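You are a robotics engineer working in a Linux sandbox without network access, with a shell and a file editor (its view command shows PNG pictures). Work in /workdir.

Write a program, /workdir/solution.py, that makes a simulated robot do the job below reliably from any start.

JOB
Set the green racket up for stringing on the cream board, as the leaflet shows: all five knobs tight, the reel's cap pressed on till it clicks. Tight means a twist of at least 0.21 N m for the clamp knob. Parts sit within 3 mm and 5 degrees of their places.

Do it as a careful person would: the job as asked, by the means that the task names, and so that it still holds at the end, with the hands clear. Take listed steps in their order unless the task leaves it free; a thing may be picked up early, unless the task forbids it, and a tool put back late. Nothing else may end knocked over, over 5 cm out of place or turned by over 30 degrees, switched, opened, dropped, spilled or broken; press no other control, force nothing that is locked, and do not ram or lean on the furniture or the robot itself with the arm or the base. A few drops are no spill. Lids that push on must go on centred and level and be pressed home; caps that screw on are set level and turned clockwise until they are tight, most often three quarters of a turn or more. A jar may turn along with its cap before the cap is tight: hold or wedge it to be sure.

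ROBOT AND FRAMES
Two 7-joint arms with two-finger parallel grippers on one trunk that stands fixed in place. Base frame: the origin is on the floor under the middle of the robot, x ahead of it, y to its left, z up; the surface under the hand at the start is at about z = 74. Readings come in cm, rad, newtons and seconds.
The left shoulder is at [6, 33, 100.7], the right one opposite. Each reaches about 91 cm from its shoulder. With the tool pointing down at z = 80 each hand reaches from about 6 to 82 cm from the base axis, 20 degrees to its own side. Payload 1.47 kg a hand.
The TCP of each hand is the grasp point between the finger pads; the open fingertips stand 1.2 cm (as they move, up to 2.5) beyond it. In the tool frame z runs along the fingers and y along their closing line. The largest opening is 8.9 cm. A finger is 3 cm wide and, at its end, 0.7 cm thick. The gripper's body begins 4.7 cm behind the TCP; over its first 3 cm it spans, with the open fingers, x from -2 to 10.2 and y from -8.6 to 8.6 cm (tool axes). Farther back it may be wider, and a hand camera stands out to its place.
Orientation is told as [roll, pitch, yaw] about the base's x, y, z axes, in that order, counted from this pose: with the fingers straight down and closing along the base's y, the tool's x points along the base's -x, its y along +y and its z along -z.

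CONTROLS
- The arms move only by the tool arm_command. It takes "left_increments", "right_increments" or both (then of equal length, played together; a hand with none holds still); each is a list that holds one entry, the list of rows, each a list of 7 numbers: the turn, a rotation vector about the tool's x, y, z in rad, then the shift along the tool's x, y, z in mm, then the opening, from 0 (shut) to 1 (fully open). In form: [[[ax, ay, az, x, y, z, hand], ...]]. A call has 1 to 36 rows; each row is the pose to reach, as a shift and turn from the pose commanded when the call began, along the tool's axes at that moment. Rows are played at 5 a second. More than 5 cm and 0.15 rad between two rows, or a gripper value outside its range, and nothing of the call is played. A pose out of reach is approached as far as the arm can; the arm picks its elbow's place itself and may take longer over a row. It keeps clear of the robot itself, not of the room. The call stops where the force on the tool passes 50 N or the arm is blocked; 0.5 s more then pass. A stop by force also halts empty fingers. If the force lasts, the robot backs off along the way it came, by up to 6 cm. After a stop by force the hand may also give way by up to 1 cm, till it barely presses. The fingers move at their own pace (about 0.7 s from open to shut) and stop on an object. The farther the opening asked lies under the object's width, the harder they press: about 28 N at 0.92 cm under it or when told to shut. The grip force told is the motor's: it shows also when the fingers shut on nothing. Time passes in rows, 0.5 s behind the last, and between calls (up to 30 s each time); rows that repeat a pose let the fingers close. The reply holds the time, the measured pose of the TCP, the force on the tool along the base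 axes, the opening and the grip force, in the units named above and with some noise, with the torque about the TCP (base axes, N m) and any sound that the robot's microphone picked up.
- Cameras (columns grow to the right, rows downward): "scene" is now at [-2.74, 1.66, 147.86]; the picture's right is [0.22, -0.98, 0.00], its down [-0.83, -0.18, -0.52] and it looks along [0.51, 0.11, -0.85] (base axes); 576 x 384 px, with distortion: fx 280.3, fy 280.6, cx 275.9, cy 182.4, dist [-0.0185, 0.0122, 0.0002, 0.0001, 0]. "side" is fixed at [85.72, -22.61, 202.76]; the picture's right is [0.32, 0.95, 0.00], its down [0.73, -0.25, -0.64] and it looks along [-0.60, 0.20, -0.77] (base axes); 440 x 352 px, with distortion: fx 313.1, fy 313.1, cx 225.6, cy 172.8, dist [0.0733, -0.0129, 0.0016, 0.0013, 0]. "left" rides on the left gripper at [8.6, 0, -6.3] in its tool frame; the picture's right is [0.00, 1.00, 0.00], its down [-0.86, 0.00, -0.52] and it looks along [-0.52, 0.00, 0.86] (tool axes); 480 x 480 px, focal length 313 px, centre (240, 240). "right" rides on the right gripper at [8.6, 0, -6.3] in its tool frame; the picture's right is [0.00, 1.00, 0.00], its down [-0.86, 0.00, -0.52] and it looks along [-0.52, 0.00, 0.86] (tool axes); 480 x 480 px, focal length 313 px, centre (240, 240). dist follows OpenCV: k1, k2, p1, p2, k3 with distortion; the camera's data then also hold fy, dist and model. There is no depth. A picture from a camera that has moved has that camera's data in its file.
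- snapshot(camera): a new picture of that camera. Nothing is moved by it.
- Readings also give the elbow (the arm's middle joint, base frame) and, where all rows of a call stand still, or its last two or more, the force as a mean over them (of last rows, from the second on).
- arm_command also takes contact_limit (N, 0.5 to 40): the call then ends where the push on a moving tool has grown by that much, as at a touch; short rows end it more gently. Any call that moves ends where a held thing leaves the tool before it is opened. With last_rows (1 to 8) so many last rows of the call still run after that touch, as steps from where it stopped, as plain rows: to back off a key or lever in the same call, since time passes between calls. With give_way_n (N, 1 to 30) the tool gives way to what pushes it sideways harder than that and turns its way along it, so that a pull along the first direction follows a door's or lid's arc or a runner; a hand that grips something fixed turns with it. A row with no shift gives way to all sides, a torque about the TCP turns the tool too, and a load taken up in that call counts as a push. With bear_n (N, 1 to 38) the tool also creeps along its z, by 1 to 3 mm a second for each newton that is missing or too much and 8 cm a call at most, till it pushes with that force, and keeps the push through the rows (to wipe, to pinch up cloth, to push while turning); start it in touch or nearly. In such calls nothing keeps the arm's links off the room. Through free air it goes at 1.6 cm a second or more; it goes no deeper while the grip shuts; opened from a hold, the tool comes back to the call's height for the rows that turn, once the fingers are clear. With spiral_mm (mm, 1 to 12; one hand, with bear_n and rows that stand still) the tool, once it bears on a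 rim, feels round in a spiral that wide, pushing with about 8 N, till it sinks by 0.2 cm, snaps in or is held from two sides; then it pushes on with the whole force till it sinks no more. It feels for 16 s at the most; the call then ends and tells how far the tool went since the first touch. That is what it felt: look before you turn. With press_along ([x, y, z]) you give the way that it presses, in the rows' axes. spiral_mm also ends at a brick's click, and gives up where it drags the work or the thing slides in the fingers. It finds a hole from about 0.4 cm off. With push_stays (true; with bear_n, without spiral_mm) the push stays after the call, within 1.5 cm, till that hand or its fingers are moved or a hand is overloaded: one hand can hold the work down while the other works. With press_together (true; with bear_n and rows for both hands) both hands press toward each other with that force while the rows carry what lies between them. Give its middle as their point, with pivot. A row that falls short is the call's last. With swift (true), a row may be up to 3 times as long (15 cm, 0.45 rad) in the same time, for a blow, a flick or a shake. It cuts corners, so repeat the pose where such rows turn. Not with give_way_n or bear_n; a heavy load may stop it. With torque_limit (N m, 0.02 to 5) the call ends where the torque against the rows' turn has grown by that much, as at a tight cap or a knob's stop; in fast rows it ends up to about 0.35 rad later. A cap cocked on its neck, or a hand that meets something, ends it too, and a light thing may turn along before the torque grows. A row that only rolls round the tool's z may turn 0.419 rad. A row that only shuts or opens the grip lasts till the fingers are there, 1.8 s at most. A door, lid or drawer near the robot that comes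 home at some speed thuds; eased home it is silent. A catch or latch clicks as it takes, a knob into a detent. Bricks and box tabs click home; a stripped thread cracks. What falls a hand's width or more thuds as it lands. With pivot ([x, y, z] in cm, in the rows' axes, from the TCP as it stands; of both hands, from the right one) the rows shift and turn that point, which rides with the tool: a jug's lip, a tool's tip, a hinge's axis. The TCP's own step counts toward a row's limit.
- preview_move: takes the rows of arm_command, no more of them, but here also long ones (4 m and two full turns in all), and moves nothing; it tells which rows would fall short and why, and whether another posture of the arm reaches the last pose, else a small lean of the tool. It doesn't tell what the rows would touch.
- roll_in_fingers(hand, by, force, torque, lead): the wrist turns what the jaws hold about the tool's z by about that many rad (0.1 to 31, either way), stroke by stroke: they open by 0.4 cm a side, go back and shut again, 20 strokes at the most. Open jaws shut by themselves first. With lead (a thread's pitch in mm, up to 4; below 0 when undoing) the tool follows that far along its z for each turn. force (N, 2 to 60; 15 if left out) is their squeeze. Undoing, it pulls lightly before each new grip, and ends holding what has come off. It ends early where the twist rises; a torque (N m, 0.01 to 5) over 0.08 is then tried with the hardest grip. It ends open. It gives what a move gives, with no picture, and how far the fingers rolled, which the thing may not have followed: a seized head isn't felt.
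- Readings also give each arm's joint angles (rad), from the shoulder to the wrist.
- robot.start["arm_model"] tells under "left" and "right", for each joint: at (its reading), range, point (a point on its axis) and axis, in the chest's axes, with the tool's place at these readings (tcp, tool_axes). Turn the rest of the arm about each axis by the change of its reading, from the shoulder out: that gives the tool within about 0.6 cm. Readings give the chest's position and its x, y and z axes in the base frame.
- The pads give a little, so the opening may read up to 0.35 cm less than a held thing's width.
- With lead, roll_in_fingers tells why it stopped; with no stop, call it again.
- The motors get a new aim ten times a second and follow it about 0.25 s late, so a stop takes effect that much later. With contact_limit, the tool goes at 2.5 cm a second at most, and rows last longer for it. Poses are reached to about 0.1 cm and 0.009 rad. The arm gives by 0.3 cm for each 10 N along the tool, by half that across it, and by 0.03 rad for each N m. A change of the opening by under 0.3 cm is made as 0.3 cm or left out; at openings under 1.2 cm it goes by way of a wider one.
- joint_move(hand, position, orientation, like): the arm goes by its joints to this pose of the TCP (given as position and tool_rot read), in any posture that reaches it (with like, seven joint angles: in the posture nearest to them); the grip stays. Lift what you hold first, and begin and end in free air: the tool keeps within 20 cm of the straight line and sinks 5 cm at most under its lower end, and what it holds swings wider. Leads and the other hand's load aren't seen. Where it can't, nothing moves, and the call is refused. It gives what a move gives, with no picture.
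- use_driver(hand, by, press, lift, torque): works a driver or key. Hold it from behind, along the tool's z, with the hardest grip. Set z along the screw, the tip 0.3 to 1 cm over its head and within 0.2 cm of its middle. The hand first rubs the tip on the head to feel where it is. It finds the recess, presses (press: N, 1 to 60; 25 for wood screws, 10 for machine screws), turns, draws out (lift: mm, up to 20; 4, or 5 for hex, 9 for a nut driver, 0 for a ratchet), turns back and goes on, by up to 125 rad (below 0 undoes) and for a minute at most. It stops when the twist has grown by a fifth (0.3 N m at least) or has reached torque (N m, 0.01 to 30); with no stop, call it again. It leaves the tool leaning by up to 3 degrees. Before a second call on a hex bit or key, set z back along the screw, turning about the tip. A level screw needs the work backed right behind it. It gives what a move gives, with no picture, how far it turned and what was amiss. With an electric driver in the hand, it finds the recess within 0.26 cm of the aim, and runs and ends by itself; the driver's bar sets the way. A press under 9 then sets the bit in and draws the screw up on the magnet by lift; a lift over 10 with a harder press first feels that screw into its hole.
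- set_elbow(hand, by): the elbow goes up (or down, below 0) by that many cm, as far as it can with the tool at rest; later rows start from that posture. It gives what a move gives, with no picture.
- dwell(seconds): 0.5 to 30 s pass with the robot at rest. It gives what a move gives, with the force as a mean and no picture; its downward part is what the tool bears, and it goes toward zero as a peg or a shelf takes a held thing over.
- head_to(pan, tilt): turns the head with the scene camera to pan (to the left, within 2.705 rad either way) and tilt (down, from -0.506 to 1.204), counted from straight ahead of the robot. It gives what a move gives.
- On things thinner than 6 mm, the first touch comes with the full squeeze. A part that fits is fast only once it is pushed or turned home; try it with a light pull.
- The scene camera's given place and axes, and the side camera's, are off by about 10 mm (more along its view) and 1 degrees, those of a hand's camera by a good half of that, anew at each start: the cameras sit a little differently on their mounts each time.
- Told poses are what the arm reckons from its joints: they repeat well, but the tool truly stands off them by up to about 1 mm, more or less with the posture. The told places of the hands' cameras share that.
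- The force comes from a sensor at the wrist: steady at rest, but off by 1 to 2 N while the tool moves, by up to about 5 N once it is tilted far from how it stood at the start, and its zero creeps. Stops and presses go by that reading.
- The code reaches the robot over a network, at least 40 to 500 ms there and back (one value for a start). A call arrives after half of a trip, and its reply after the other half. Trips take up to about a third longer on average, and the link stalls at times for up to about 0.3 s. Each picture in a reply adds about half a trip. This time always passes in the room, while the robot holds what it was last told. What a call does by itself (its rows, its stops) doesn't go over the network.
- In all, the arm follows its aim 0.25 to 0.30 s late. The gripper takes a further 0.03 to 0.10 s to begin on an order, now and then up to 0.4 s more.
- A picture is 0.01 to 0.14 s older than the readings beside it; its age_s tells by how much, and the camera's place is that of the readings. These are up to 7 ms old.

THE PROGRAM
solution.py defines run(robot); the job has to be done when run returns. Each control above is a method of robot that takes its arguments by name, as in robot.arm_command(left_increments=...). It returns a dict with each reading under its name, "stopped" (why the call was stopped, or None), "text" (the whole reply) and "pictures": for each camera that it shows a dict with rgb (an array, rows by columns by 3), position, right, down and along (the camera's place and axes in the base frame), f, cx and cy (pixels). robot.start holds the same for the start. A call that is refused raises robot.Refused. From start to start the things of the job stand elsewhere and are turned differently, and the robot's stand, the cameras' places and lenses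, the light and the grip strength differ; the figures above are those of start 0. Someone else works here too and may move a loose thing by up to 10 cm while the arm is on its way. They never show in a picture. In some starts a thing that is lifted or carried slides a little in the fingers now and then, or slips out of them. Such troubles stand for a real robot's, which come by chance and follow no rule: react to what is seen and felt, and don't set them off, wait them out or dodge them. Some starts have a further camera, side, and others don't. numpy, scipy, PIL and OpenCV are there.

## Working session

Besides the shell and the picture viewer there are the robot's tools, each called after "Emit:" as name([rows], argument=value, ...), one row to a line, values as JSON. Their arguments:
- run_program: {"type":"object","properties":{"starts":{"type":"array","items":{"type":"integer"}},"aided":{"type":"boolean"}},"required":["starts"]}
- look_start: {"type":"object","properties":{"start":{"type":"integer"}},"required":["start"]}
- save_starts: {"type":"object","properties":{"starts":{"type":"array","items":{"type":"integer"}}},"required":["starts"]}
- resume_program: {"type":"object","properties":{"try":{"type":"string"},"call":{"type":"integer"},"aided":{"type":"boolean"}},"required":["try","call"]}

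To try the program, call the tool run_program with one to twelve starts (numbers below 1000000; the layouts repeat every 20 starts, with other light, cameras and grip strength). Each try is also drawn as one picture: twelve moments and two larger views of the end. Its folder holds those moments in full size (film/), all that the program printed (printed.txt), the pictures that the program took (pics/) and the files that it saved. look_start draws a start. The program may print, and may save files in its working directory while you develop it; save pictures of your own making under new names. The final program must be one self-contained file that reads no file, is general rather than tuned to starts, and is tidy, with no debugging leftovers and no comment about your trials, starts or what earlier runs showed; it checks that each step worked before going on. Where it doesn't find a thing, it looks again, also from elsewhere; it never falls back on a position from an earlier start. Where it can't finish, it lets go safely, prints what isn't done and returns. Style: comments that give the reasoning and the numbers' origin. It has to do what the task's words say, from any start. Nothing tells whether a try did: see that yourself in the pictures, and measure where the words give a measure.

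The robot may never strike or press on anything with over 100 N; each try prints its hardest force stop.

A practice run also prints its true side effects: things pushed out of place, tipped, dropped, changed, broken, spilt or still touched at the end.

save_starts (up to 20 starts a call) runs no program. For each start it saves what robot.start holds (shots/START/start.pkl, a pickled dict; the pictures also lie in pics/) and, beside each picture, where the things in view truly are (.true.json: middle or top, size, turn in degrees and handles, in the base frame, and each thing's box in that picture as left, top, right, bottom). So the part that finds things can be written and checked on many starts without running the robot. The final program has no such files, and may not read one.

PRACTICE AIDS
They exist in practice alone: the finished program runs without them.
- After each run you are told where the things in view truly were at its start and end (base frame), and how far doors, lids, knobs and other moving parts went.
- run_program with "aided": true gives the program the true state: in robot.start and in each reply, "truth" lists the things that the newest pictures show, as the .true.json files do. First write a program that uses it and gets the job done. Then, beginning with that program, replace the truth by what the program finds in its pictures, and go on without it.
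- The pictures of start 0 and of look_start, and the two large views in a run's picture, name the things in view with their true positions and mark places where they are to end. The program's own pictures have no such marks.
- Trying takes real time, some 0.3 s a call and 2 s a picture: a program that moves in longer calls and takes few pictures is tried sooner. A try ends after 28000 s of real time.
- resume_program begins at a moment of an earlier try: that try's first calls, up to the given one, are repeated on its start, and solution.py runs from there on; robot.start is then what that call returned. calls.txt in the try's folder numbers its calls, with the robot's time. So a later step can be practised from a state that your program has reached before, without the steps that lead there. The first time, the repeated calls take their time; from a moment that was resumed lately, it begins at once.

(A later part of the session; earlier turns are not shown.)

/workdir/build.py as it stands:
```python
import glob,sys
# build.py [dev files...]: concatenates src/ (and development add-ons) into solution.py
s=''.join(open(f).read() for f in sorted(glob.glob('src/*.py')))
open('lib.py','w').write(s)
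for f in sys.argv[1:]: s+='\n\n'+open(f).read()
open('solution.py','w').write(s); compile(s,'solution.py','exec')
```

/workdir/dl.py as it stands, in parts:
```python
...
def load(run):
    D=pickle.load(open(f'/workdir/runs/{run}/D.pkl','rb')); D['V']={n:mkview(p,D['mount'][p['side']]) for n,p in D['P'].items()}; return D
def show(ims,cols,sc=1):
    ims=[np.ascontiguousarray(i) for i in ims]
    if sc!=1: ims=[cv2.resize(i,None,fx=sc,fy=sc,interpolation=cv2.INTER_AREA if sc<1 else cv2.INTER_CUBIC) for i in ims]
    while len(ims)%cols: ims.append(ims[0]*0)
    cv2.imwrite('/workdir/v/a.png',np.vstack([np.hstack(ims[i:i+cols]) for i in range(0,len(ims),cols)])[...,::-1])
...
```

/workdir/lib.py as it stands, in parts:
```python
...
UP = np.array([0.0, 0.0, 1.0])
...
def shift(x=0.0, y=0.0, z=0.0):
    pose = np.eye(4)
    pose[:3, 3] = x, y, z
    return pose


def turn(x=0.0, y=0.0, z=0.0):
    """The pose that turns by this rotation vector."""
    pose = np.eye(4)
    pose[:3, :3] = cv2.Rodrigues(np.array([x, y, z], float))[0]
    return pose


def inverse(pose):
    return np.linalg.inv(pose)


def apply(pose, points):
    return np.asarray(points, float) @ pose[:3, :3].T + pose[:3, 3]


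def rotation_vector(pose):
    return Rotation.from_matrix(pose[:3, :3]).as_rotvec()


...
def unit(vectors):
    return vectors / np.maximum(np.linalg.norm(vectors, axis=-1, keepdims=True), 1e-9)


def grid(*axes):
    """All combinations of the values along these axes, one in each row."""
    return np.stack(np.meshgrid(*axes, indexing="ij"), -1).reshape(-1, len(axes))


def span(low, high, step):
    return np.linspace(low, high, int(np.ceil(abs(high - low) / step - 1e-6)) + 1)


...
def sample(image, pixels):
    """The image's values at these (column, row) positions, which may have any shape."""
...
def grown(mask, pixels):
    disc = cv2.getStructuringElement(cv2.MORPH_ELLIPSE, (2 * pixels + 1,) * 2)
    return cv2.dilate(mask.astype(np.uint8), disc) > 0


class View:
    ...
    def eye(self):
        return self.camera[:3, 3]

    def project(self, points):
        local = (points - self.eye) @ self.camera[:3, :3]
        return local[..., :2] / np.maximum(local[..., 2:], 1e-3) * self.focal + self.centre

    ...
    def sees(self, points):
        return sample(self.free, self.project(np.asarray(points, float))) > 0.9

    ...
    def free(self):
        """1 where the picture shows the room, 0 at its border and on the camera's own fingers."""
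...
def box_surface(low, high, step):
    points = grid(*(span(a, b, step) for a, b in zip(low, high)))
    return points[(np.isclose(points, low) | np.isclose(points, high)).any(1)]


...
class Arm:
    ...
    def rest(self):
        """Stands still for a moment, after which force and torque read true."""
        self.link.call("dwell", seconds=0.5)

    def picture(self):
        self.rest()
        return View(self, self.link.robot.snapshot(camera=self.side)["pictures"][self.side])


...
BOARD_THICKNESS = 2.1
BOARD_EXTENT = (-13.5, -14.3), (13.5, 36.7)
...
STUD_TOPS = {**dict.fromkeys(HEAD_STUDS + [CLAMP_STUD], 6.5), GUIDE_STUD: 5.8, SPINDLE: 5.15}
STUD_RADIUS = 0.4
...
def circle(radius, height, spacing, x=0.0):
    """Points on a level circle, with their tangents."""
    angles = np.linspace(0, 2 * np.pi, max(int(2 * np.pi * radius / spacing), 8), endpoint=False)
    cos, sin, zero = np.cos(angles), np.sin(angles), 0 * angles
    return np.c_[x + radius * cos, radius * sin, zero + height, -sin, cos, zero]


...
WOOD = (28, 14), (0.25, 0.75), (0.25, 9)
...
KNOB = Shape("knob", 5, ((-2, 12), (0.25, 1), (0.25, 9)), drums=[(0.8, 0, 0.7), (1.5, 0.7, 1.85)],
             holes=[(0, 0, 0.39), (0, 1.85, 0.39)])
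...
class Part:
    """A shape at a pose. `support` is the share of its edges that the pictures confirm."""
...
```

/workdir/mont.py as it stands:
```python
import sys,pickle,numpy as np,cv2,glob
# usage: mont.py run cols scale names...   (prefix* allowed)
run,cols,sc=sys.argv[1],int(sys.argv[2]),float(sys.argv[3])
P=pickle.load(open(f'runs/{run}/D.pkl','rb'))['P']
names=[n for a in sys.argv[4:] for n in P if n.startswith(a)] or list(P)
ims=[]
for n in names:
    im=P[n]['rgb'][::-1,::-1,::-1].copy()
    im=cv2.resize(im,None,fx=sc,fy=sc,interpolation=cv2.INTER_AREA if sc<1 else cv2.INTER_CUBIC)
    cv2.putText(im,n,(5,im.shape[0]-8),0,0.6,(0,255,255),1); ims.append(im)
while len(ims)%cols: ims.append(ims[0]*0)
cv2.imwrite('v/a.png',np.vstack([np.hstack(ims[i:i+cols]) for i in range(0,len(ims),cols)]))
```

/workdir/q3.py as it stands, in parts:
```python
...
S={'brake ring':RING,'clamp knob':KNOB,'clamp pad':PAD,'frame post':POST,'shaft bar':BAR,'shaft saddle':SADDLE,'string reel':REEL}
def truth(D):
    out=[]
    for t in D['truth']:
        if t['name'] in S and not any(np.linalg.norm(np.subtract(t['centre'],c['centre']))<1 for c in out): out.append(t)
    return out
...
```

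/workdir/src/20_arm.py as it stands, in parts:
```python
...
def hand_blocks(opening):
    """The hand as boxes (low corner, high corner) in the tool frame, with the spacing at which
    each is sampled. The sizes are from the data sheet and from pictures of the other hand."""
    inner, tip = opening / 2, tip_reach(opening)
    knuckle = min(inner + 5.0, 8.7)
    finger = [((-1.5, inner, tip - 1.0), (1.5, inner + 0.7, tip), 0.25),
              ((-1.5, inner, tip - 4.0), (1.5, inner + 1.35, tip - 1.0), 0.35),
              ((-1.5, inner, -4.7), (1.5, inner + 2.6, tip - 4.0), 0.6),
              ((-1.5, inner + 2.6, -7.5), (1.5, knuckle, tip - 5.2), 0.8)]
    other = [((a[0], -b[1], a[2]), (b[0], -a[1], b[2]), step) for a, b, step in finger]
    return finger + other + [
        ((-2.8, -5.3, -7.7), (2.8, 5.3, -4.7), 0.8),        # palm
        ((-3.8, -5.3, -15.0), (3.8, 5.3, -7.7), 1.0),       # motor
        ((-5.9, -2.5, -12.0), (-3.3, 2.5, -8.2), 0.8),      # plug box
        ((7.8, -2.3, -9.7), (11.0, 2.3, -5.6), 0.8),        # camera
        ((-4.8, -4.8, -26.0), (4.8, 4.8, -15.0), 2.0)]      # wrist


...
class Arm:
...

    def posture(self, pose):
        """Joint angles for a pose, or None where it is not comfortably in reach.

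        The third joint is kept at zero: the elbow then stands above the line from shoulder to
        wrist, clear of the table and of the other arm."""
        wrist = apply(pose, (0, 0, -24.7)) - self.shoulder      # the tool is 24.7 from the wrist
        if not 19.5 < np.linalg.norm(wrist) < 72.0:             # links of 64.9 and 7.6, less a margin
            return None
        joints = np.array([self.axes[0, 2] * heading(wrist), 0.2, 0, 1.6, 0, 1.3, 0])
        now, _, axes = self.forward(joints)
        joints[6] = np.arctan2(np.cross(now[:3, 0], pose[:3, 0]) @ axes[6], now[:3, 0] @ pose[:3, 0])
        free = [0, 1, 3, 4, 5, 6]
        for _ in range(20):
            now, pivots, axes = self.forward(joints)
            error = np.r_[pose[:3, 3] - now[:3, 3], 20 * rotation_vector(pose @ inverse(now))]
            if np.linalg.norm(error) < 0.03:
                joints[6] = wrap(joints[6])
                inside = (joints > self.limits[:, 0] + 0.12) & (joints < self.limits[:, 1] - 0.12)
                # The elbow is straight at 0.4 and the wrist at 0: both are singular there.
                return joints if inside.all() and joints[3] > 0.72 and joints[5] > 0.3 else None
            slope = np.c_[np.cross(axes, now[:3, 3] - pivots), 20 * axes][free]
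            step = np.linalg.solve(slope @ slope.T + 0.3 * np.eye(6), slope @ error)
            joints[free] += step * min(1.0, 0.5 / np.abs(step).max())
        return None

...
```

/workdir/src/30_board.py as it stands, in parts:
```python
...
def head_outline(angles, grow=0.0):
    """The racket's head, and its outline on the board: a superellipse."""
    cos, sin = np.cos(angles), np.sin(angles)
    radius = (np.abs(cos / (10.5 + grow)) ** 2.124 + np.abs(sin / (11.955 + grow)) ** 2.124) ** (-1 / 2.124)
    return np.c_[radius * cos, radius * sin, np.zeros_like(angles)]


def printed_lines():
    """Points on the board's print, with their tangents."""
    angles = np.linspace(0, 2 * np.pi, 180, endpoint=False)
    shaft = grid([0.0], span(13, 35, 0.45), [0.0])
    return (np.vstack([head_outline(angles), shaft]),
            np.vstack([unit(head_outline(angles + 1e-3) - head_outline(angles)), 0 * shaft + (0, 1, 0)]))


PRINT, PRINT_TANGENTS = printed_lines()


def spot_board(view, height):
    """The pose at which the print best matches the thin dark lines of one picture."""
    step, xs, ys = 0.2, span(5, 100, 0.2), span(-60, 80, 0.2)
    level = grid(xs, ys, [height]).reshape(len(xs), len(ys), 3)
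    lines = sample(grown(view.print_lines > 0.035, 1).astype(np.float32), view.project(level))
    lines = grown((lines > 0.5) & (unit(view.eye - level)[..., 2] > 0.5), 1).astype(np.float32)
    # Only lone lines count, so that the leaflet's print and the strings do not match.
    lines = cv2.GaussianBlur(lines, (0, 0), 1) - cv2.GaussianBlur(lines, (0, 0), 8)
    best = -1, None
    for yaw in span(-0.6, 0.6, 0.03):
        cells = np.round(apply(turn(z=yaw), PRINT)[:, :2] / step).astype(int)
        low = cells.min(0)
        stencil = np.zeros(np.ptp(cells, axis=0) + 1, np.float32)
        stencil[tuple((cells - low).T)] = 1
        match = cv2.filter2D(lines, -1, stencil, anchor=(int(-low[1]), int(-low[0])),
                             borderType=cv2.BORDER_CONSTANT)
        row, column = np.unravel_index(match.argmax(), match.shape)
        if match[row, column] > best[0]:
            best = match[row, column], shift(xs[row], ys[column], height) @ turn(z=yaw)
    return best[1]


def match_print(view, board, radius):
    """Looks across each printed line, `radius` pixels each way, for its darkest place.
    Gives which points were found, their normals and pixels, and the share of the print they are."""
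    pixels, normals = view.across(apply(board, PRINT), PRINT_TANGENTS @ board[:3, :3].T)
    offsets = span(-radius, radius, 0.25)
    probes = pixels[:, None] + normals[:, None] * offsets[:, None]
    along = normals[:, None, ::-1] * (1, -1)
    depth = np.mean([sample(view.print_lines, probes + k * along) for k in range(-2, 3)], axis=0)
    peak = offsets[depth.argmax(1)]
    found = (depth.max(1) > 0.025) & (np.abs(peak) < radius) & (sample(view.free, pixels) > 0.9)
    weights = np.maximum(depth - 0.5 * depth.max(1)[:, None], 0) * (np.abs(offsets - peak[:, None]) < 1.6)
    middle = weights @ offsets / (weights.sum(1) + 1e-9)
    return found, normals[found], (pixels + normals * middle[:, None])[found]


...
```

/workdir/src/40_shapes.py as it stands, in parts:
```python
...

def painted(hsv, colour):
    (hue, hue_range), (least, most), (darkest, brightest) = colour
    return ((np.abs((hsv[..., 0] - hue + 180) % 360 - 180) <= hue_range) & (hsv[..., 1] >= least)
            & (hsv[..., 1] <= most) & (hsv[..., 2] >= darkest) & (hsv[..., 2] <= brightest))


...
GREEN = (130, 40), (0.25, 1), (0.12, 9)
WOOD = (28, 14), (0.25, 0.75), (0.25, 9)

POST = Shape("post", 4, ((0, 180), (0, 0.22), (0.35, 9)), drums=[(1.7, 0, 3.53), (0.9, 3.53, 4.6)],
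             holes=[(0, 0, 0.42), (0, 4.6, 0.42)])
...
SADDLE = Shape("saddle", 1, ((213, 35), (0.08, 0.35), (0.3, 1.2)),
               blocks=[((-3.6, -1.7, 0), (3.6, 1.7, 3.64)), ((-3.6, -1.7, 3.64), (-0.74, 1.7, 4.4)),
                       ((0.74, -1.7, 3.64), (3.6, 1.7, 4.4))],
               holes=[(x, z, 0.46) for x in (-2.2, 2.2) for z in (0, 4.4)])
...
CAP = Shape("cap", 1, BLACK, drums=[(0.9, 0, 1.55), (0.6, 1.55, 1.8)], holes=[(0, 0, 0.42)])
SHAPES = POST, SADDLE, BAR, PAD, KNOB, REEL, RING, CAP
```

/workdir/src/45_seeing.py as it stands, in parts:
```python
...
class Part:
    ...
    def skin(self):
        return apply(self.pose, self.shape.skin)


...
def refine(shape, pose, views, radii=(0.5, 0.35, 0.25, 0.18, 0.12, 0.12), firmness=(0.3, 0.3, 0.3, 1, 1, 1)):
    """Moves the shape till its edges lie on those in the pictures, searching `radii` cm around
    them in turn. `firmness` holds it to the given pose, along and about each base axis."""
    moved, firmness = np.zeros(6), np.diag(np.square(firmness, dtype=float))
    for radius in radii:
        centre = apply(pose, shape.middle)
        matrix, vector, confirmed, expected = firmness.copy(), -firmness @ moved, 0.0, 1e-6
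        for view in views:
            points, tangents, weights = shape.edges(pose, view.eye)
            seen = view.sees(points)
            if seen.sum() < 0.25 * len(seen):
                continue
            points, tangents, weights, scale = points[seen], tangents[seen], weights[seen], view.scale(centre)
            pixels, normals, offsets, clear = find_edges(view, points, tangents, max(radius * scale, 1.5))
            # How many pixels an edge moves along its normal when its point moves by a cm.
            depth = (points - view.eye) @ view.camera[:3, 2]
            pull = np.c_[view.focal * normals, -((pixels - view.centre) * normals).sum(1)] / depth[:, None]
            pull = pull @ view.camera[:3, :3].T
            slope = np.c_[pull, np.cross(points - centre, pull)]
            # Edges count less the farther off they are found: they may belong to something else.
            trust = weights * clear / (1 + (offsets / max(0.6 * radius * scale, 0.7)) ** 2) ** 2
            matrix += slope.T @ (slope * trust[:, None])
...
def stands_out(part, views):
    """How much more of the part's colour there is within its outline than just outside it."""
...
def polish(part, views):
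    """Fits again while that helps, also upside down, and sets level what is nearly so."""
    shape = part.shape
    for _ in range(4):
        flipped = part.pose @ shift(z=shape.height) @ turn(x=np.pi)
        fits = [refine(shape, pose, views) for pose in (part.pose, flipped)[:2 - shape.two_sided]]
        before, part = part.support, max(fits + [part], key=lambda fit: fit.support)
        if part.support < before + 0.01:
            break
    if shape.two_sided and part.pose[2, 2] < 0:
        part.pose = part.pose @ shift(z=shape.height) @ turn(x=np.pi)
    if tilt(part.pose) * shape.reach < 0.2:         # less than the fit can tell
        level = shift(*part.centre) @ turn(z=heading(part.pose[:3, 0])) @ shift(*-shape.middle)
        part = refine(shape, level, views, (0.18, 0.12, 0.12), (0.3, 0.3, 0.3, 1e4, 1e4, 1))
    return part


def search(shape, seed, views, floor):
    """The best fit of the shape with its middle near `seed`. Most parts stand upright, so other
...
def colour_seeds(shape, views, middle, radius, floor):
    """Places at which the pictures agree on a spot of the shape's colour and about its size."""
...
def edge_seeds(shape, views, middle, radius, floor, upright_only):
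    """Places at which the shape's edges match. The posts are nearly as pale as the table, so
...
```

View /workdir/v/a.png

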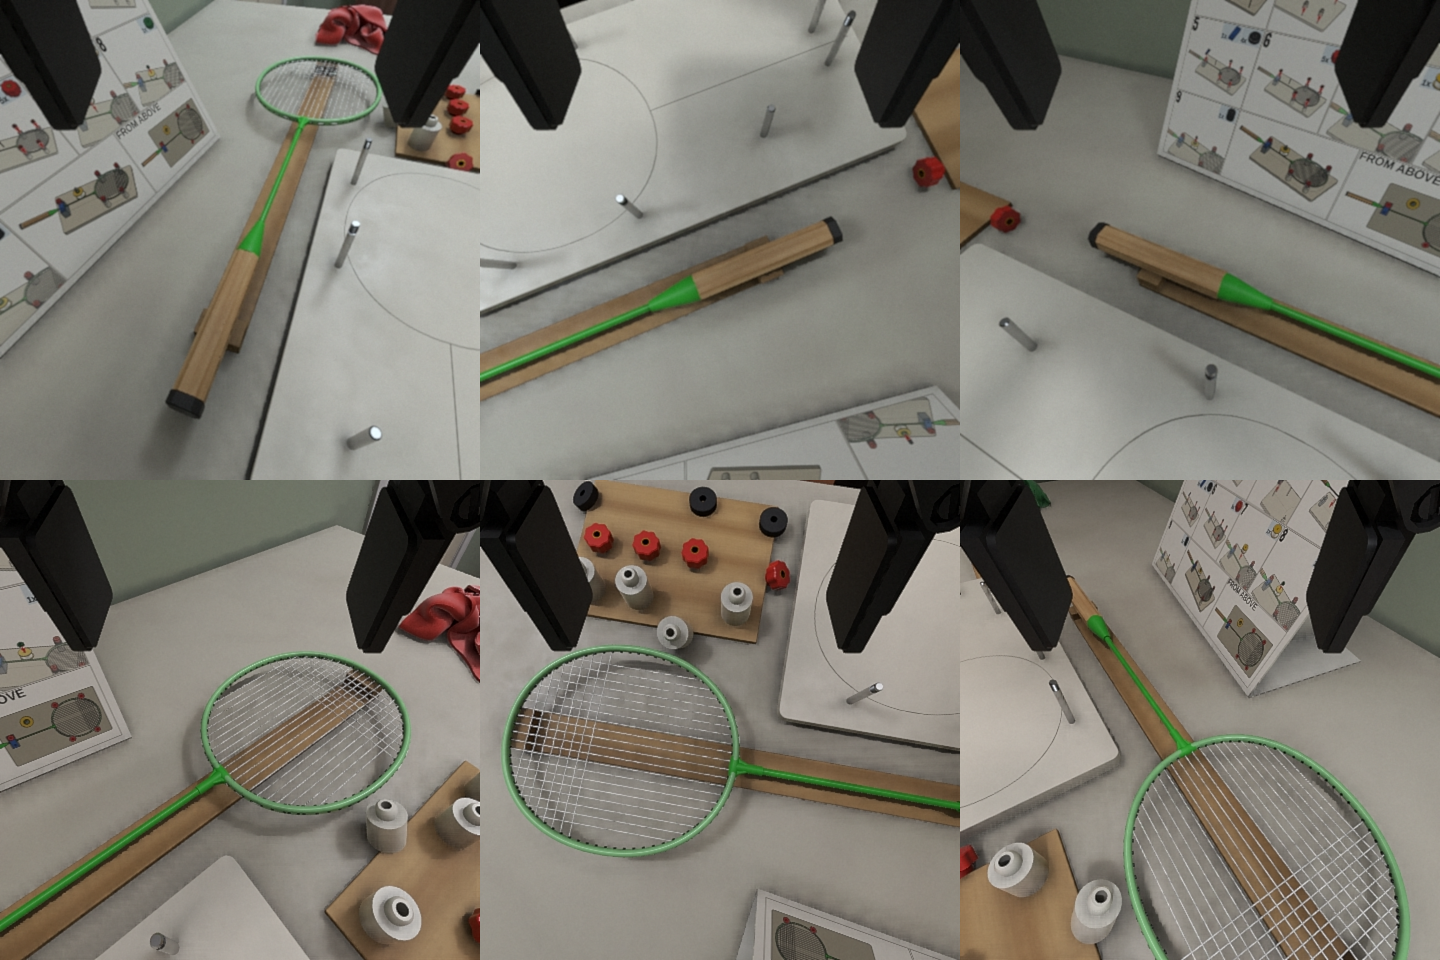

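```bash
cd /workdir && python3 - <<'E'
s=open('src/30_board.py').read()
a=s.index('def spot_board'); b=s.index('def match_print')
s=s[:a]+'''CELL = 0.2                                          # of all maps of the table
MAP_X, MAP_Y = span(-10, 120, CELL), span(-90, 110, CELL)


def level(height):
    """The map's cells as points at this height."""
    return grid(MAP_X, MAP_Y, [height]).reshape(len(MAP_X), len(MAP_Y), 3)


def cells(points):
    """The map's rows and columns under these points."""
    return tuple(np.clip(np.round((points[..., k] - ticks[0]) / CELL).astype(int), 0, len(ticks) - 1)
                 for k, ticks in enumerate((MAP_X, MAP_Y)))


def overlay(lines, outline, height, most_yaw):
    """The level pose at which an outline best covers the lines drawn in a map."""
    # Only lone lines count, so that the leaflet's print, the strings and the cloths do not match.
    lines = lines.astype(np.float32)
    lines = cv2.GaussianBlur(lines, (0, 0), 1) - cv2.GaussianBlur(lines, (0, 0), 8)
    best = -1, None
    for yaw in span(-most_yaw, most_yaw, 0.03):
        marks = np.round(apply(turn(z=yaw), outline)[:, :2] / CELL).astype(int)
        low = marks.min(0)
        stencil = np.zeros(np.ptp(marks, axis=0) + 1, np.float32)
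        stencil[tuple((marks - low).T)] = 1
        match = cv2.filter2D(lines, -1, stencil, anchor=(int(-low[1]), int(-low[0])),
                             borderType=cv2.BORDER_CONSTANT)
        row, column = np.unravel_index(match.argmax(), match.shape)
        if match[row, column] > best[0]:
            best = match[row, column], shift(MAP_X[row], MAP_Y[column], height) @ turn(z=yaw)
    return best[1]


def spot_board(view, height):
    """The pose at which the print best matches the thin dark lines of one picture."""
    points = level(height)
    lines = sample(grown(view.print_lines > 0.035, 1).astype(np.float32), view.project(points))
    return overlay(grown((lines > 0.5) & (unit(view.eye - points)[..., 2] > 0.5), 1), PRINT, height, 0.6)


'''+s[b:]
s=s.replace('''PRINT, PRINT_TANGENTS = printed_lines()


CELL''','''PRINT, PRINT_TANGENTS = printed_lines()

CELL''')
open('src/30_board.py','w').write(s)

s=open('src/40_shapes.py').read()
s=s.replace('''def painted(''','''class RacketShape:
    """The racket, in a frame like the board's: the origin in the middle of the head, y along the
    shaft. Its frame is 0.7 wide and 0.94 high, its shaft 0.72 thick, its handle 2.4."""
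    name, two_sided, width = "racket", True, 0.72
    middle = np.zeros(3)

    def __init__(self):
        shaft = PRINT[:, 1] > 12.5
        sleeve = shaft & (PRINT[:, 1] < 15.5)           # thicker, where the shaft joins the head
        self.points, self.tangents = PRINT[~sleeve], PRINT_TANGENTS[~sleeve]
        self.radii = np.where(shaft[~sleeve, None], (0.36, 0.36), (0.35, 0.47))
        angles = np.linspace(0, 2 * np.pi, 400)
        self.skin = np.vstack([head_outline(angles, grow) + (0, 0, 0.47) for grow in span(-10.3, 0.35, 0.2)]
                              + [box_surface((-0.36, 12, -0.36), (0.36, 35, 0.36), 0.2),
                                 box_surface((-1.2, 35, -1.2), (1.2, 54.8, 1.2), 0.2)])

    def edges(self, pose, eye):
        """Both sides of the tubes, as seen from `eye`."""
        outward = np.cross(self.tangents, UP)
        across = unit(np.cross(self.tangents, apply(inverse(pose), eye) - self.points))
        reach = np.c_[(across * outward).sum(1), across[:, 2]] * self.radii
        reach = unit(reach) * self.radii
        side = reach[:, :1] * outward + reach[:, 1:] * UP
        points = apply(pose, np.vstack([self.points + side, self.points - side]))
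        return points, np.tile(self.tangents @ pose[:3, :3].T, (2, 1)), np.ones(len(points))


def painted(''')
s=s.replace("SHAPES = POST,","RACKET = RacketShape()\nSHAPES = POST,")
s=s.replace("WOOD = (28, 14), (0.25, 0.75), (0.25, 9)","WOOD = (28, 14), (0.22, 0.75), (0.25, 9)\nPALE = (0, 180), (0, 0.2), (0.42, 9)")
s=s.replace("((0, 180), (0, 0.22), (0.35, 9))","PALE")
open('src/40_shapes.py','w').write(s)

s=open('src/45_seeing.py').read()
s=s.replace('''            if seen.sum() < 0.25 * len(seen):
                continue
            points, tangents, weights, scale = points[seen], tangents[seen], weights[seen], view.scale(centre)
''','''            if seen.sum() < min(0.25 * len(seen), 25):
                continue
            points, tangents, weights = points[seen], tangents[seen], weights[seen]
            scale = view.scale(points.mean(0))
''')
s=s.replace('''        fits = [refine(shape, pose, views) for pose in (part.pose, flipped)[:2 - shape.two_sided]]
        before, part = part.support, max(fits + [part], key=lambda fit: fit.support)
''','''        fits = [refine(shape, pose, views) for pose in (part.pose, flipped)[:2 - shape.two_sided]]
        # The saddle's slot shows only faintly: where the pictures leave it open, upright is likelier.
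        before, part = part.support, max(fits + [part], key=lambda fit: fit.support + 0.02 * fit.pose[2, 2])
''')
s+='''

def find_shape(shape, views, middle, radius, floor, wanted, others):
    """Up to `wanted` parts of this shape around `middle`, apart from the parts in `others`."""
    def is_known(point):
        return any(np.linalg.norm(point - part.centre) < min(part.shape.width / 2, 1.5) + 0.5
                   for part in others + found)

    found = []
    for upright_only in (True, False) if shape is POST else (None,):
        if len(found) >= wanted:
            break
        seeds = (edge_seeds(shape, views, middle, radius, floor, upright_only) if shape is POST
                 else colour_seeds(shape, views, middle, radius, floor))
        for seed in [seed for seed in seeds if not is_known(seed)][:wanted - len(found) + 4]:
            part = search(shape, seed, views, floor)
            lowest, contrast = part.skin[:, 2].min() - floor, stands_out(part, views)
            # On cloths, shadows and the racket's cone the fit reaches 0.68 at most, and only with
            # a contrast under 0.6; true parts have a product of the two of 0.39 and more.
            part.merit = part.support * contrast
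            least = 0.3 if shape is SADDLE else 0.42
            if part.support > 0.55 and part.merit > least and -0.4 < lowest < 3.8 and not is_known(part.centre):
                found.append(part)
    return sorted(found, key=lambda part: -part.merit)[:wanted]


def find_racket(views, height):
    """The racket's best fit at about this height."""
    points, green, seen = level(height), 0.0, 0.0
    for view in views:
        values = sample(np.dstack([painted(view.hsv, GREEN) * view.free, view.free]), view.project(points))
        values *= unit(view.eye - points)[..., 2:] > 0.4
        green, seen = green + values[..., 0], seen + values[..., 1]
    pose = overlay(green / (seen + 0.5), PRINT, height, 0.9)
    return refine(RACKET, pose, views, (1.0, 0.8, 0.6, 0.5, 0.35, 0.25, 0.18, 0.12))
'''
open('src/45_seeing.py','w').write(s)
E
cat > q6.py <<'E'
from q3 import *
for s in (1,5,6,9,14,15,16,19):
    D=load(f'013_start{s}'); t=[t for t in D['truth'] if 'racket' in t['name']][0]; B=D['board']['right']
    for pre in (('rs',),('rs','rb'),('rr',)):
        V=[v for n,v in D['V'].items() if n.startswith(pre)]; t0=time.process_time()
        p=find_racket(V,B[2,3]+1.0); print(s,pre,round(p.support,2),apply(p.pose,(0,21.25,0))-t['centre'],np.degrees(rotation_vector(p.pose)),t['yaw']+90,round(time.process_time()-t0,1))
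E
export OMP_NUM_THREADS=1; python3 build.py && python3 q6.py
```

```text
1 ('rs',) 0.75 [-0.08  0.29  0.08] [ 0.16 -0.03  0.43] 0.0 2.5
1 ('rs', 'rb') 0.74 [-0.01  0.31  0.05] [0.17 0.   0.31] 0.0 2.9
1 ('rr',) 0.69 [0.12 0.07 0.68] [2.39 4.4  0.9 ] 0.0 1.9
5 ('rs',) 0.75 [ 0.    0.15 -0.01] [0.06 0.01 0.  ] 0.0 2.4
5 ('rs', 'rb') 0.77 [0.02 0.14 0.02] [ 0.12  0.04 -0.05] 0.0 3.3
5 ('rr',) 0.73 [ 0.03  0.05 -0.03] [ 0.15 -0.17  0.07] 0.0 2.3
6 ('rs',) 0.7 [-0.17  0.13 -0.03] [0.14 0.01 1.8 ] 2.0 2.3
6 ('rs', 'rb') 0.72 [-0.1   0.14 -0.05] [0.06 0.06 1.63] 2.0 2.8
6 ('rr',) 0.7 [-0.09  0.12 -0.08] [0.12 0.17 1.66] 2.0 2.2
9 ('rs',) 0.7 [-0.08  0.01  0.09] [ 0.09 -0.07  0.22] 0.0 2.6
9 ('rs', 'rb') 0.72 [-0.05  0.03  0.08] [ 0.1  -0.07  0.17] 0.0 3.1
9 ('rr',) 0.68 [0.01 0.1  0.05] [ 0.24 -0.07 -0.1 ] 0.0 2.3
14 ('rs',) 0.73 [-0.18  0.13  0.02] [0.22 0.06 0.41] 0.0 2.7
14 ('rs', 'rb') 0.74 [-0.09  0.12  0.03] [0.2  0.07 0.14] 0.0 3.3
14 ('rr',) 0.7 [-0.05  0.07  0.  ] [ 0.61 -0.35  0.24] 0.0 2.5
15 ('rs',) 0.77 [-0.09  0.13  0.03] [ 0.16 -0.09  0.14] 0.0 2.3
15 ('rs', 'rb') 0.79 [-0.11  0.13  0.04] [ 0.21 -0.05  0.22] 0.0 2.9
15 ('rr',) 0.75 [-0.07  0.14 -0.02] [ 0.05  0.22 -0.01] 0.0 2.4
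16 ('rs',) 0.75 [-0.05  0.1  -0.02] [-0.04 -0.07  0.02] 0.0 2.4
16 ('rs', 'rb') 0.74 [0.   0.1  0.07] [ 0.15 -0.11 -0.1 ] 0.0 3.2
16 ('rr',) 0.74 [-0.01 -0.01  0.07] [ 0.13 -0.31  0.12] 0.0 2.3
19 ('rs',) 0.64 [-0.11  0.32 -0.02] [-0.01 -0.05  0.09] 0.0 2.2
19 ('rs', 'rb') 0.65 [-0.05  0.33 -0.04] [-0.    0.03 -0.04] 0.0 3.3
19 ('rr',) 0.65 [0.   0.29 1.36] [ 3.02 -0.8   0.02] 0.0 2.0
```

```bash
cd /workdir && cat > src/50_bench.py <<'E'


# ----------------------------------------------------------------------- the map of the table

TRAY_HEIGHT = 0.8
CELLS_TO_CM = round(1 / CELL)


def shrunk(mask, pixels):
    return ~grown(~mask, pixels)


class Bench:
    """What is known to stand on the table, for finding room for the hands."""

    def __init__(self, board, shoulders):
        self.board, self.shoulders = board, shoulders
        self.loose = []         # parts that lie about
        self.mounted = []       # parts on their studs, with poses in the board's frame
        self.racket = None
        self.rest = None        # where the racket lay on its wooden rest
        self.votes = np.zeros((len(MAP_X), len(MAP_Y), 4), np.float32)
        self.trays = self.cloths = self.bare = self.votes[..., 0] > 0

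    @property
    def floor(self):
        return self.board[2, 3] - BOARD_THICKNESS

    def standing(self):
        """All known parts but the racket, with poses in the base frame."""
        return self.loose + [Part(part.shape, self.board @ part.pose) for part in self.mounted]

    def map_ground(self, views):
        """Tells wooden trays, cloths and bare table apart by what most pictures show at each place."""
        points, votes = level(self.floor + TRAY_HEIGHT), 0.0
        for view in views:
            masks = [painted(view.hsv, WOOD), painted(view.hsv, PALE),
                     painted(view.hsv, KNOB.colour) | painted(view.hsv, GREEN), view.free]
            steep = np.linalg.norm(points - view.eye, axis=2, keepdims=True) < 2 * (view.eye[2] - self.floor)
            votes = votes + steep * sample(np.dstack(masks).astype(np.float32) * view.free[..., None],
                                           view.project(points))
        fresh = votes[..., 3] > np.minimum(self.votes[..., 3], 2.5)
        self.votes[fresh] = votes[fresh]
        wood, pale, cloth, seen = np.moveaxis(self.votes, 2, 0)
        # Parts hide bits of the trays: gaps as wide as the reel are closed.
        wood = grown(shrunk((wood > pale) & (wood > 0.3 * seen), 2), 2)
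        self.trays = shrunk(grown(wood, 3 * CELLS_TO_CM), 3 * CELLS_TO_CM)
        self.cloths = grown(shrunk((cloth > 0.7 * seen) & (seen > 0.9), 2 * CELLS_TO_CM), 3 * CELLS_TO_CM)
        self.bare = (seen > 1.5) & ((pale > 0.65 * seen) | shrunk(self.trays, CELLS_TO_CM))

    @staticmethod
    def area(pose, low, high):
        """The map's cells under a rectangle given in this frame."""
        rows, columns = cells(apply(pose, grid(*zip(low, high), [0.0])[[0, 1, 3, 2]]))
        mask = np.zeros((len(MAP_X), len(MAP_Y)), np.uint8)
        return cv2.fillConvexPoly(mask, np.c_[columns, rows].astype(np.int32), 1) > 0

    def ground(self):
        """The height of what parts may lie on: the table, the trays and the board."""
        heights = np.where(self.trays, self.floor + TRAY_HEIGHT, self.floor).astype(np.float32)
        heights[self.area(self.board, *BOARD_EXTENT)] = self.board[2, 3]
        return heights

    def heights(self, without=None):
        """The height of everything but the one part."""
        heights = self.ground()
        if self.rest is not None:
            heights[self.area(self.rest, (-2.6, -14), (2.6, 51))] = self.floor + 1.0
            for low, high in ((-14, -9), (44, 51)):     # its blocks under the head and the handle
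                heights[self.area(self.rest, (-2.8, low), (2.8, high))] = self.floor + 2.8
        heights[self.cloths] = self.floor + 9.0
        studs = [apply(self.board, circle(r, top, 0.1)[:, :3] + (*stud, 0))
                 for stud, top in STUD_TOPS.items() for r in (0.0, 0.2, STUD_RADIUS)]
        parts = [part.skin for part in self.standing() + [self.racket] if part not in (None, without)]
        points = np.vstack(studs + parts)
        np.maximum.at(heights, cells(points), points[:, 2])
        # The leaflet stands 10 or more behind the racket's rest, and leans away from it.
        behind = 27.0 if self.rest is None else apply(inverse(self.board), self.rest[:3, 3])[0] + 9.0
        heights[self.area(self.board, (behind, -16), (behind + 25, 44))] = self.floor + 32.0
        for shoulder in self.shoulders:                 # the columns that carry the arms
            heights[np.hypot(MAP_X[:, None] - shoulder[0], MAP_Y - shoulder[1]) < 9.0] = shoulder[2] + 10.0
        return heights

    def free_spots(self, part):
        """Points of level ground with room for this part and the fingers, each with that room."""
        ground = self.ground()
        known = self.bare | self.area(self.board, *BOARD_EXTENT)
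        steps = cv2.morphologyEx(ground, cv2.MORPH_GRADIENT, np.ones((3, 3))) > 0.1
        clear = known & ~steps & (self.heights(part) < ground + 0.1)
        room = CELL * cv2.distanceTransform(clear.astype(np.uint8), cv2.DIST_L2, 5)
        return [(np.array([MAP_X[i], MAP_Y[j], ground[i, j]]), room[i, j])
                for i, j in 15 * np.argwhere(room[::15, ::15] > part.shape.reach + 1.2)]
E
cat > q7.py <<'E'
from q3 import *
ims=[]
for s in (1,5,6,9,14,15,16,19):
    D=load(f'013_start{s}'); B=D['board']['right']; b=Bench(B,[np.array([6,33,100.]),np.array([6,-33,100.])]); t0=time.process_time()
    for h in 'lr': b.map_ground([v for n,v in D['V'].items() if n.startswith(h+'s')])
    t1=time.process_time()
    b.racket=find_racket([v for n,v in D['V'].items() if n.startswith(('rs','rb'))],B[2,3]+1); b.rest=b.racket.pose
    b.loose=[Part(S[t['name']],shift(*t['centre'])@shift(*-S[t['name']].middle)) for t in truth(D)]
    t2=time.process_time(); H=b.heights(); t3=time.process_time()
    im=cv2.applyColorMap((np.clip(np.sqrt((H-74).clip(0)/10),0,1)*255).astype(np.uint8),cv2.COLORMAP_JET)[...,::-1].copy()
    im[b.bare&(H<74.2)]=(200,200,200)
    for p,r in b.free_spots(b.loose[0]): cv2.circle(im,tuple(int(k) for k in cells(p))[::-1],3,(255,0,255),-1)
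    ims.append(im[100:600,50:950][::-1,::-1]); print(round(t1-t0,1),round(t3-t2,2))
show(ims,3,.55)
E
export OMP_NUM_THREADS=1; python3 build.py && python3 q7.py
```

```text
1.5 0.04
1.4 0.03
1.2 0.02
1.1 0.03
1.3 0.02
1.1 0.03
1.2 0.02
1.0 0.02
```

View /workdir/v/a.png

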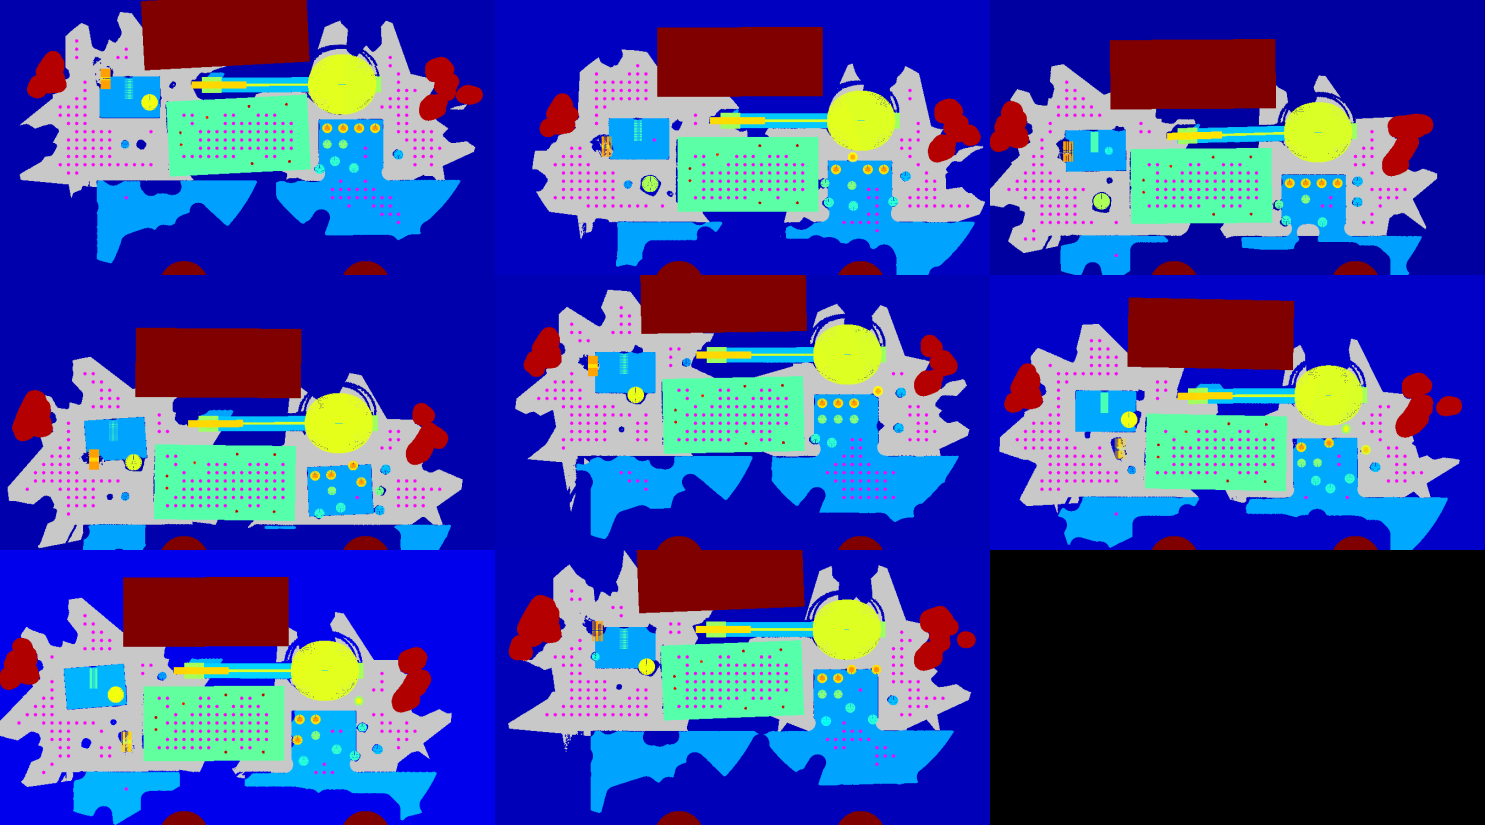

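```bash
cd /workdir && cat > q8.py <<'E'
from q3 import *
for s in (1,5,6,9,14,15,16,19):
    D=load(f'013_start{s}'); B=D['board']['right']; b=Bench(B,[])
    V=[v for n,v in D['V'].items() if n[1]=='s']
    b.map_ground(V); P=level(74.8); Q=apply(inverse(B),P); out=[]
    for m in (shrunk(b.trays,8)&(Q[...,0]>-10)&(Q[...,0]<12),b.trays&(Q[...,0]<-22)):
        h=np.vstack([sample(v.hsv,v.project(P[m][::7]))[v.sees(P[m][::7])] for v in V if len(P[m])]+[np.zeros((1,3))]); h=h[painted(h,((25,25),(.2,1),(.15,9)))]
        out.append(np.percentile(h,[10,50,95],axis=0).T.round(2).tolist() if len(h) else None)
    print(s,*out)
E
python3 q8.py
```

```text
1 [[13.9, 33.2, 35.48], [0.34, 0.37, 0.7], [0.57, 0.81, 1.03]] [[18.73, 20.38, 22.35], [0.47, 0.56, 0.65], [0.31, 0.43, 0.64]]
5 [[23.63, 31.31, 34.3], [0.33, 0.38, 0.66], [0.63, 0.83, 1.0]] [[17.31, 19.45, 21.24], [0.46, 0.55, 0.62], [0.37, 0.46, 0.61]]
6 [[22.6, 32.14, 35.0], [0.33, 0.37, 0.68], [0.61, 0.83, 0.98]] [[17.52, 19.66, 21.42], [0.44, 0.56, 0.61], [0.36, 0.49, 0.63]]
9 [[21.21, 31.99, 35.27], [0.34, 0.37, 0.7], [0.59, 0.83, 0.98]] [[18.09, 20.05, 21.6], [0.48, 0.56, 0.63], [0.42, 0.47, 0.64]]
14 [[27.09, 32.79, 35.36], [0.34, 0.38, 0.68], [0.62, 0.86, 0.99]] [[18.28, 20.1, 21.96], [0.47, 0.56, 0.65], [0.31, 0.44, 0.62]]
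15 [[18.48, 32.82, 35.28], [0.34, 0.38, 0.71], [0.64, 0.85, 1.03]] [[17.75, 19.6, 21.5], [0.44, 0.54, 0.61], [0.36, 0.45, 0.65]]
16 [[25.73, 32.39, 45.79], [0.35, 0.39, 0.73], [0.6, 0.82, 1.03]] [[18.79, 20.64, 22.87], [0.49, 0.59, 0.68], [0.28, 0.42, 0.6]]
19 [[15.94, 31.75, 34.86], [0.35, 0.38, 0.7], [0.58, 0.78, 0.99]] [[16.95, 19.65, 22.76], [0.45, 0.56, 0.66], [0.29, 0.44, 0.59]]
```

```bash
cd /workdir && python3 - <<'E'
s=open('src/40_shapes.py').read()
s=s.replace("WOOD = (28, 14), (0.22, 0.75), (0.25, 9)","WOOD = (33, 7.5), (0.2, 0.65), (0.3, 9)       # the floor's tiles have a hue of 17 to 23")
open('src/40_shapes.py','w').write(s)
s=open('src/50_bench.py').read()
s=s.replace("self.bare = (seen > 1.5) & ((pale > 0.65 * seen) | shrunk(self.trays, CELLS_TO_CM))","self.bare = (seen > 1.5) & (pale > 0.65 * seen) & ~self.trays")
s=s.replace("known = self.bare | self.area(self.board, *BOARD_EXTENT)","""# The board lies along the table's front edge: nothing is put down nearer than that.
        known = self.bare & self.area(self.board, (-11, -55), (20, 68)) | self.area(self.board, *BOARD_EXTENT)""")
open('src/50_bench.py','w').write(s)

s=open('src/20_arm.py').read()
s=s.replace('''    def posture(self, pose):
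        """Joint angles for a pose, or None where it is not comfortably in reach.
''','''    def posture(self, pose, spare=0.0):
        """Joint angles for a pose, or None where it is not in reach with `spare` cm to spare.
''')
s=s.replace('''        if not 19.5 < np.linalg.norm(wrist) < 72.0:             # links of 64.9 and 7.6, less a margin
            return None''','''        if not 18.8 + spare < np.linalg.norm(wrist) < 72.2 - spare:     # its links are 64.9 and 7.6 long
            return None''')
s=s.replace('''                inside = (joints > self.limits[:, 0] + 0.12) & (joints < self.limits[:, 1] - 0.12)
''','''                margin = 0.08 + 0.07 * spare
                inside = (joints > self.limits[:, 0] + margin) & (joints < self.limits[:, 1] - margin)
''')
s=s.replace("joints[3] > 0.72 and joints[5] > 0.3 else None","joints[3] > 0.55 + margin and joints[5] > 0.2 + margin else None")
s=s.replace('''        ((-2.8, -5.3, -7.7)''','''        ((-1.5, -1.5, -4.7), (1.5, 1.5, -2.2), 0.4),        # what a stud meets between the fingers
        ((-2.8, -5.3, -7.7)''')
open('src/20_arm.py','w').write(s)
E
grep -n "72\|links" geo.py kin.py | head; python3 - <<'E'
import pickle,numpy as np
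s=pickle.load(open('/workdir/shots/0/start.pkl','rb')); m=s['arm_model']['left']
np.set_printoptions(precision=2,suppress=True)
for k in m: print(k,np.array(m[k]).tolist())
E
python3 mont.py 013_start60 3 0.7 rk; cp v/a.png v/b.png; python3 mont.py 013_start40 3 0.7 post_h pad_h knob_h; cp v/a.png v/c.png;  python3 mont.py 013_start0 3 0.7 reel_h ring_h cap_h; python3 -c "
import cv2,numpy as np
cv2.imwrite('v/a.png',np.vstack([cv2.imread(f'v/{k}.png') for k in 'bca']))"
```

```text
at [1.43606, -0.67684, -0.85765, 2.20837, -0.49899, 1.43449, -2.36457]
range [[-3.05433, 3.05433], [-2.02458, 2.05949], [-3.05433, 3.05433], [-0.05236, 3.15905], [-3.05433, 3.05433], [-1.65806, 3.10669], [-3.05433, 3.05433]]
point [[6.0, 33.0, 0.0], [6.0, 33.0, 0.0], [3.53, 51.19, 22.84], [7.83, 49.07, 24.99], [35.31, 27.31, 27.12], [35.31, 27.31, 27.12], [40.74, 21.98, 17.43]]
axis [[0.0, 0.0, -1.0], [0.9909, 0.1344, 0.0], [0.0842, -0.6207, -0.7795], [0.569, 0.6722, -0.4738], [-0.7074, 0.6938, 0.1348], [0.7003, 0.7139, 0.0004], [-0.0011, 0.0005, 1.0]]
slides [False, False, False, False, False, False, False]
tcp [40.76, 21.97, 2.45]
tool_axes [[-1.0, -0.0013, -0.0011], [-0.0013, 1.0, -0.0005], [0.0011, -0.0005, -1.0]]
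```

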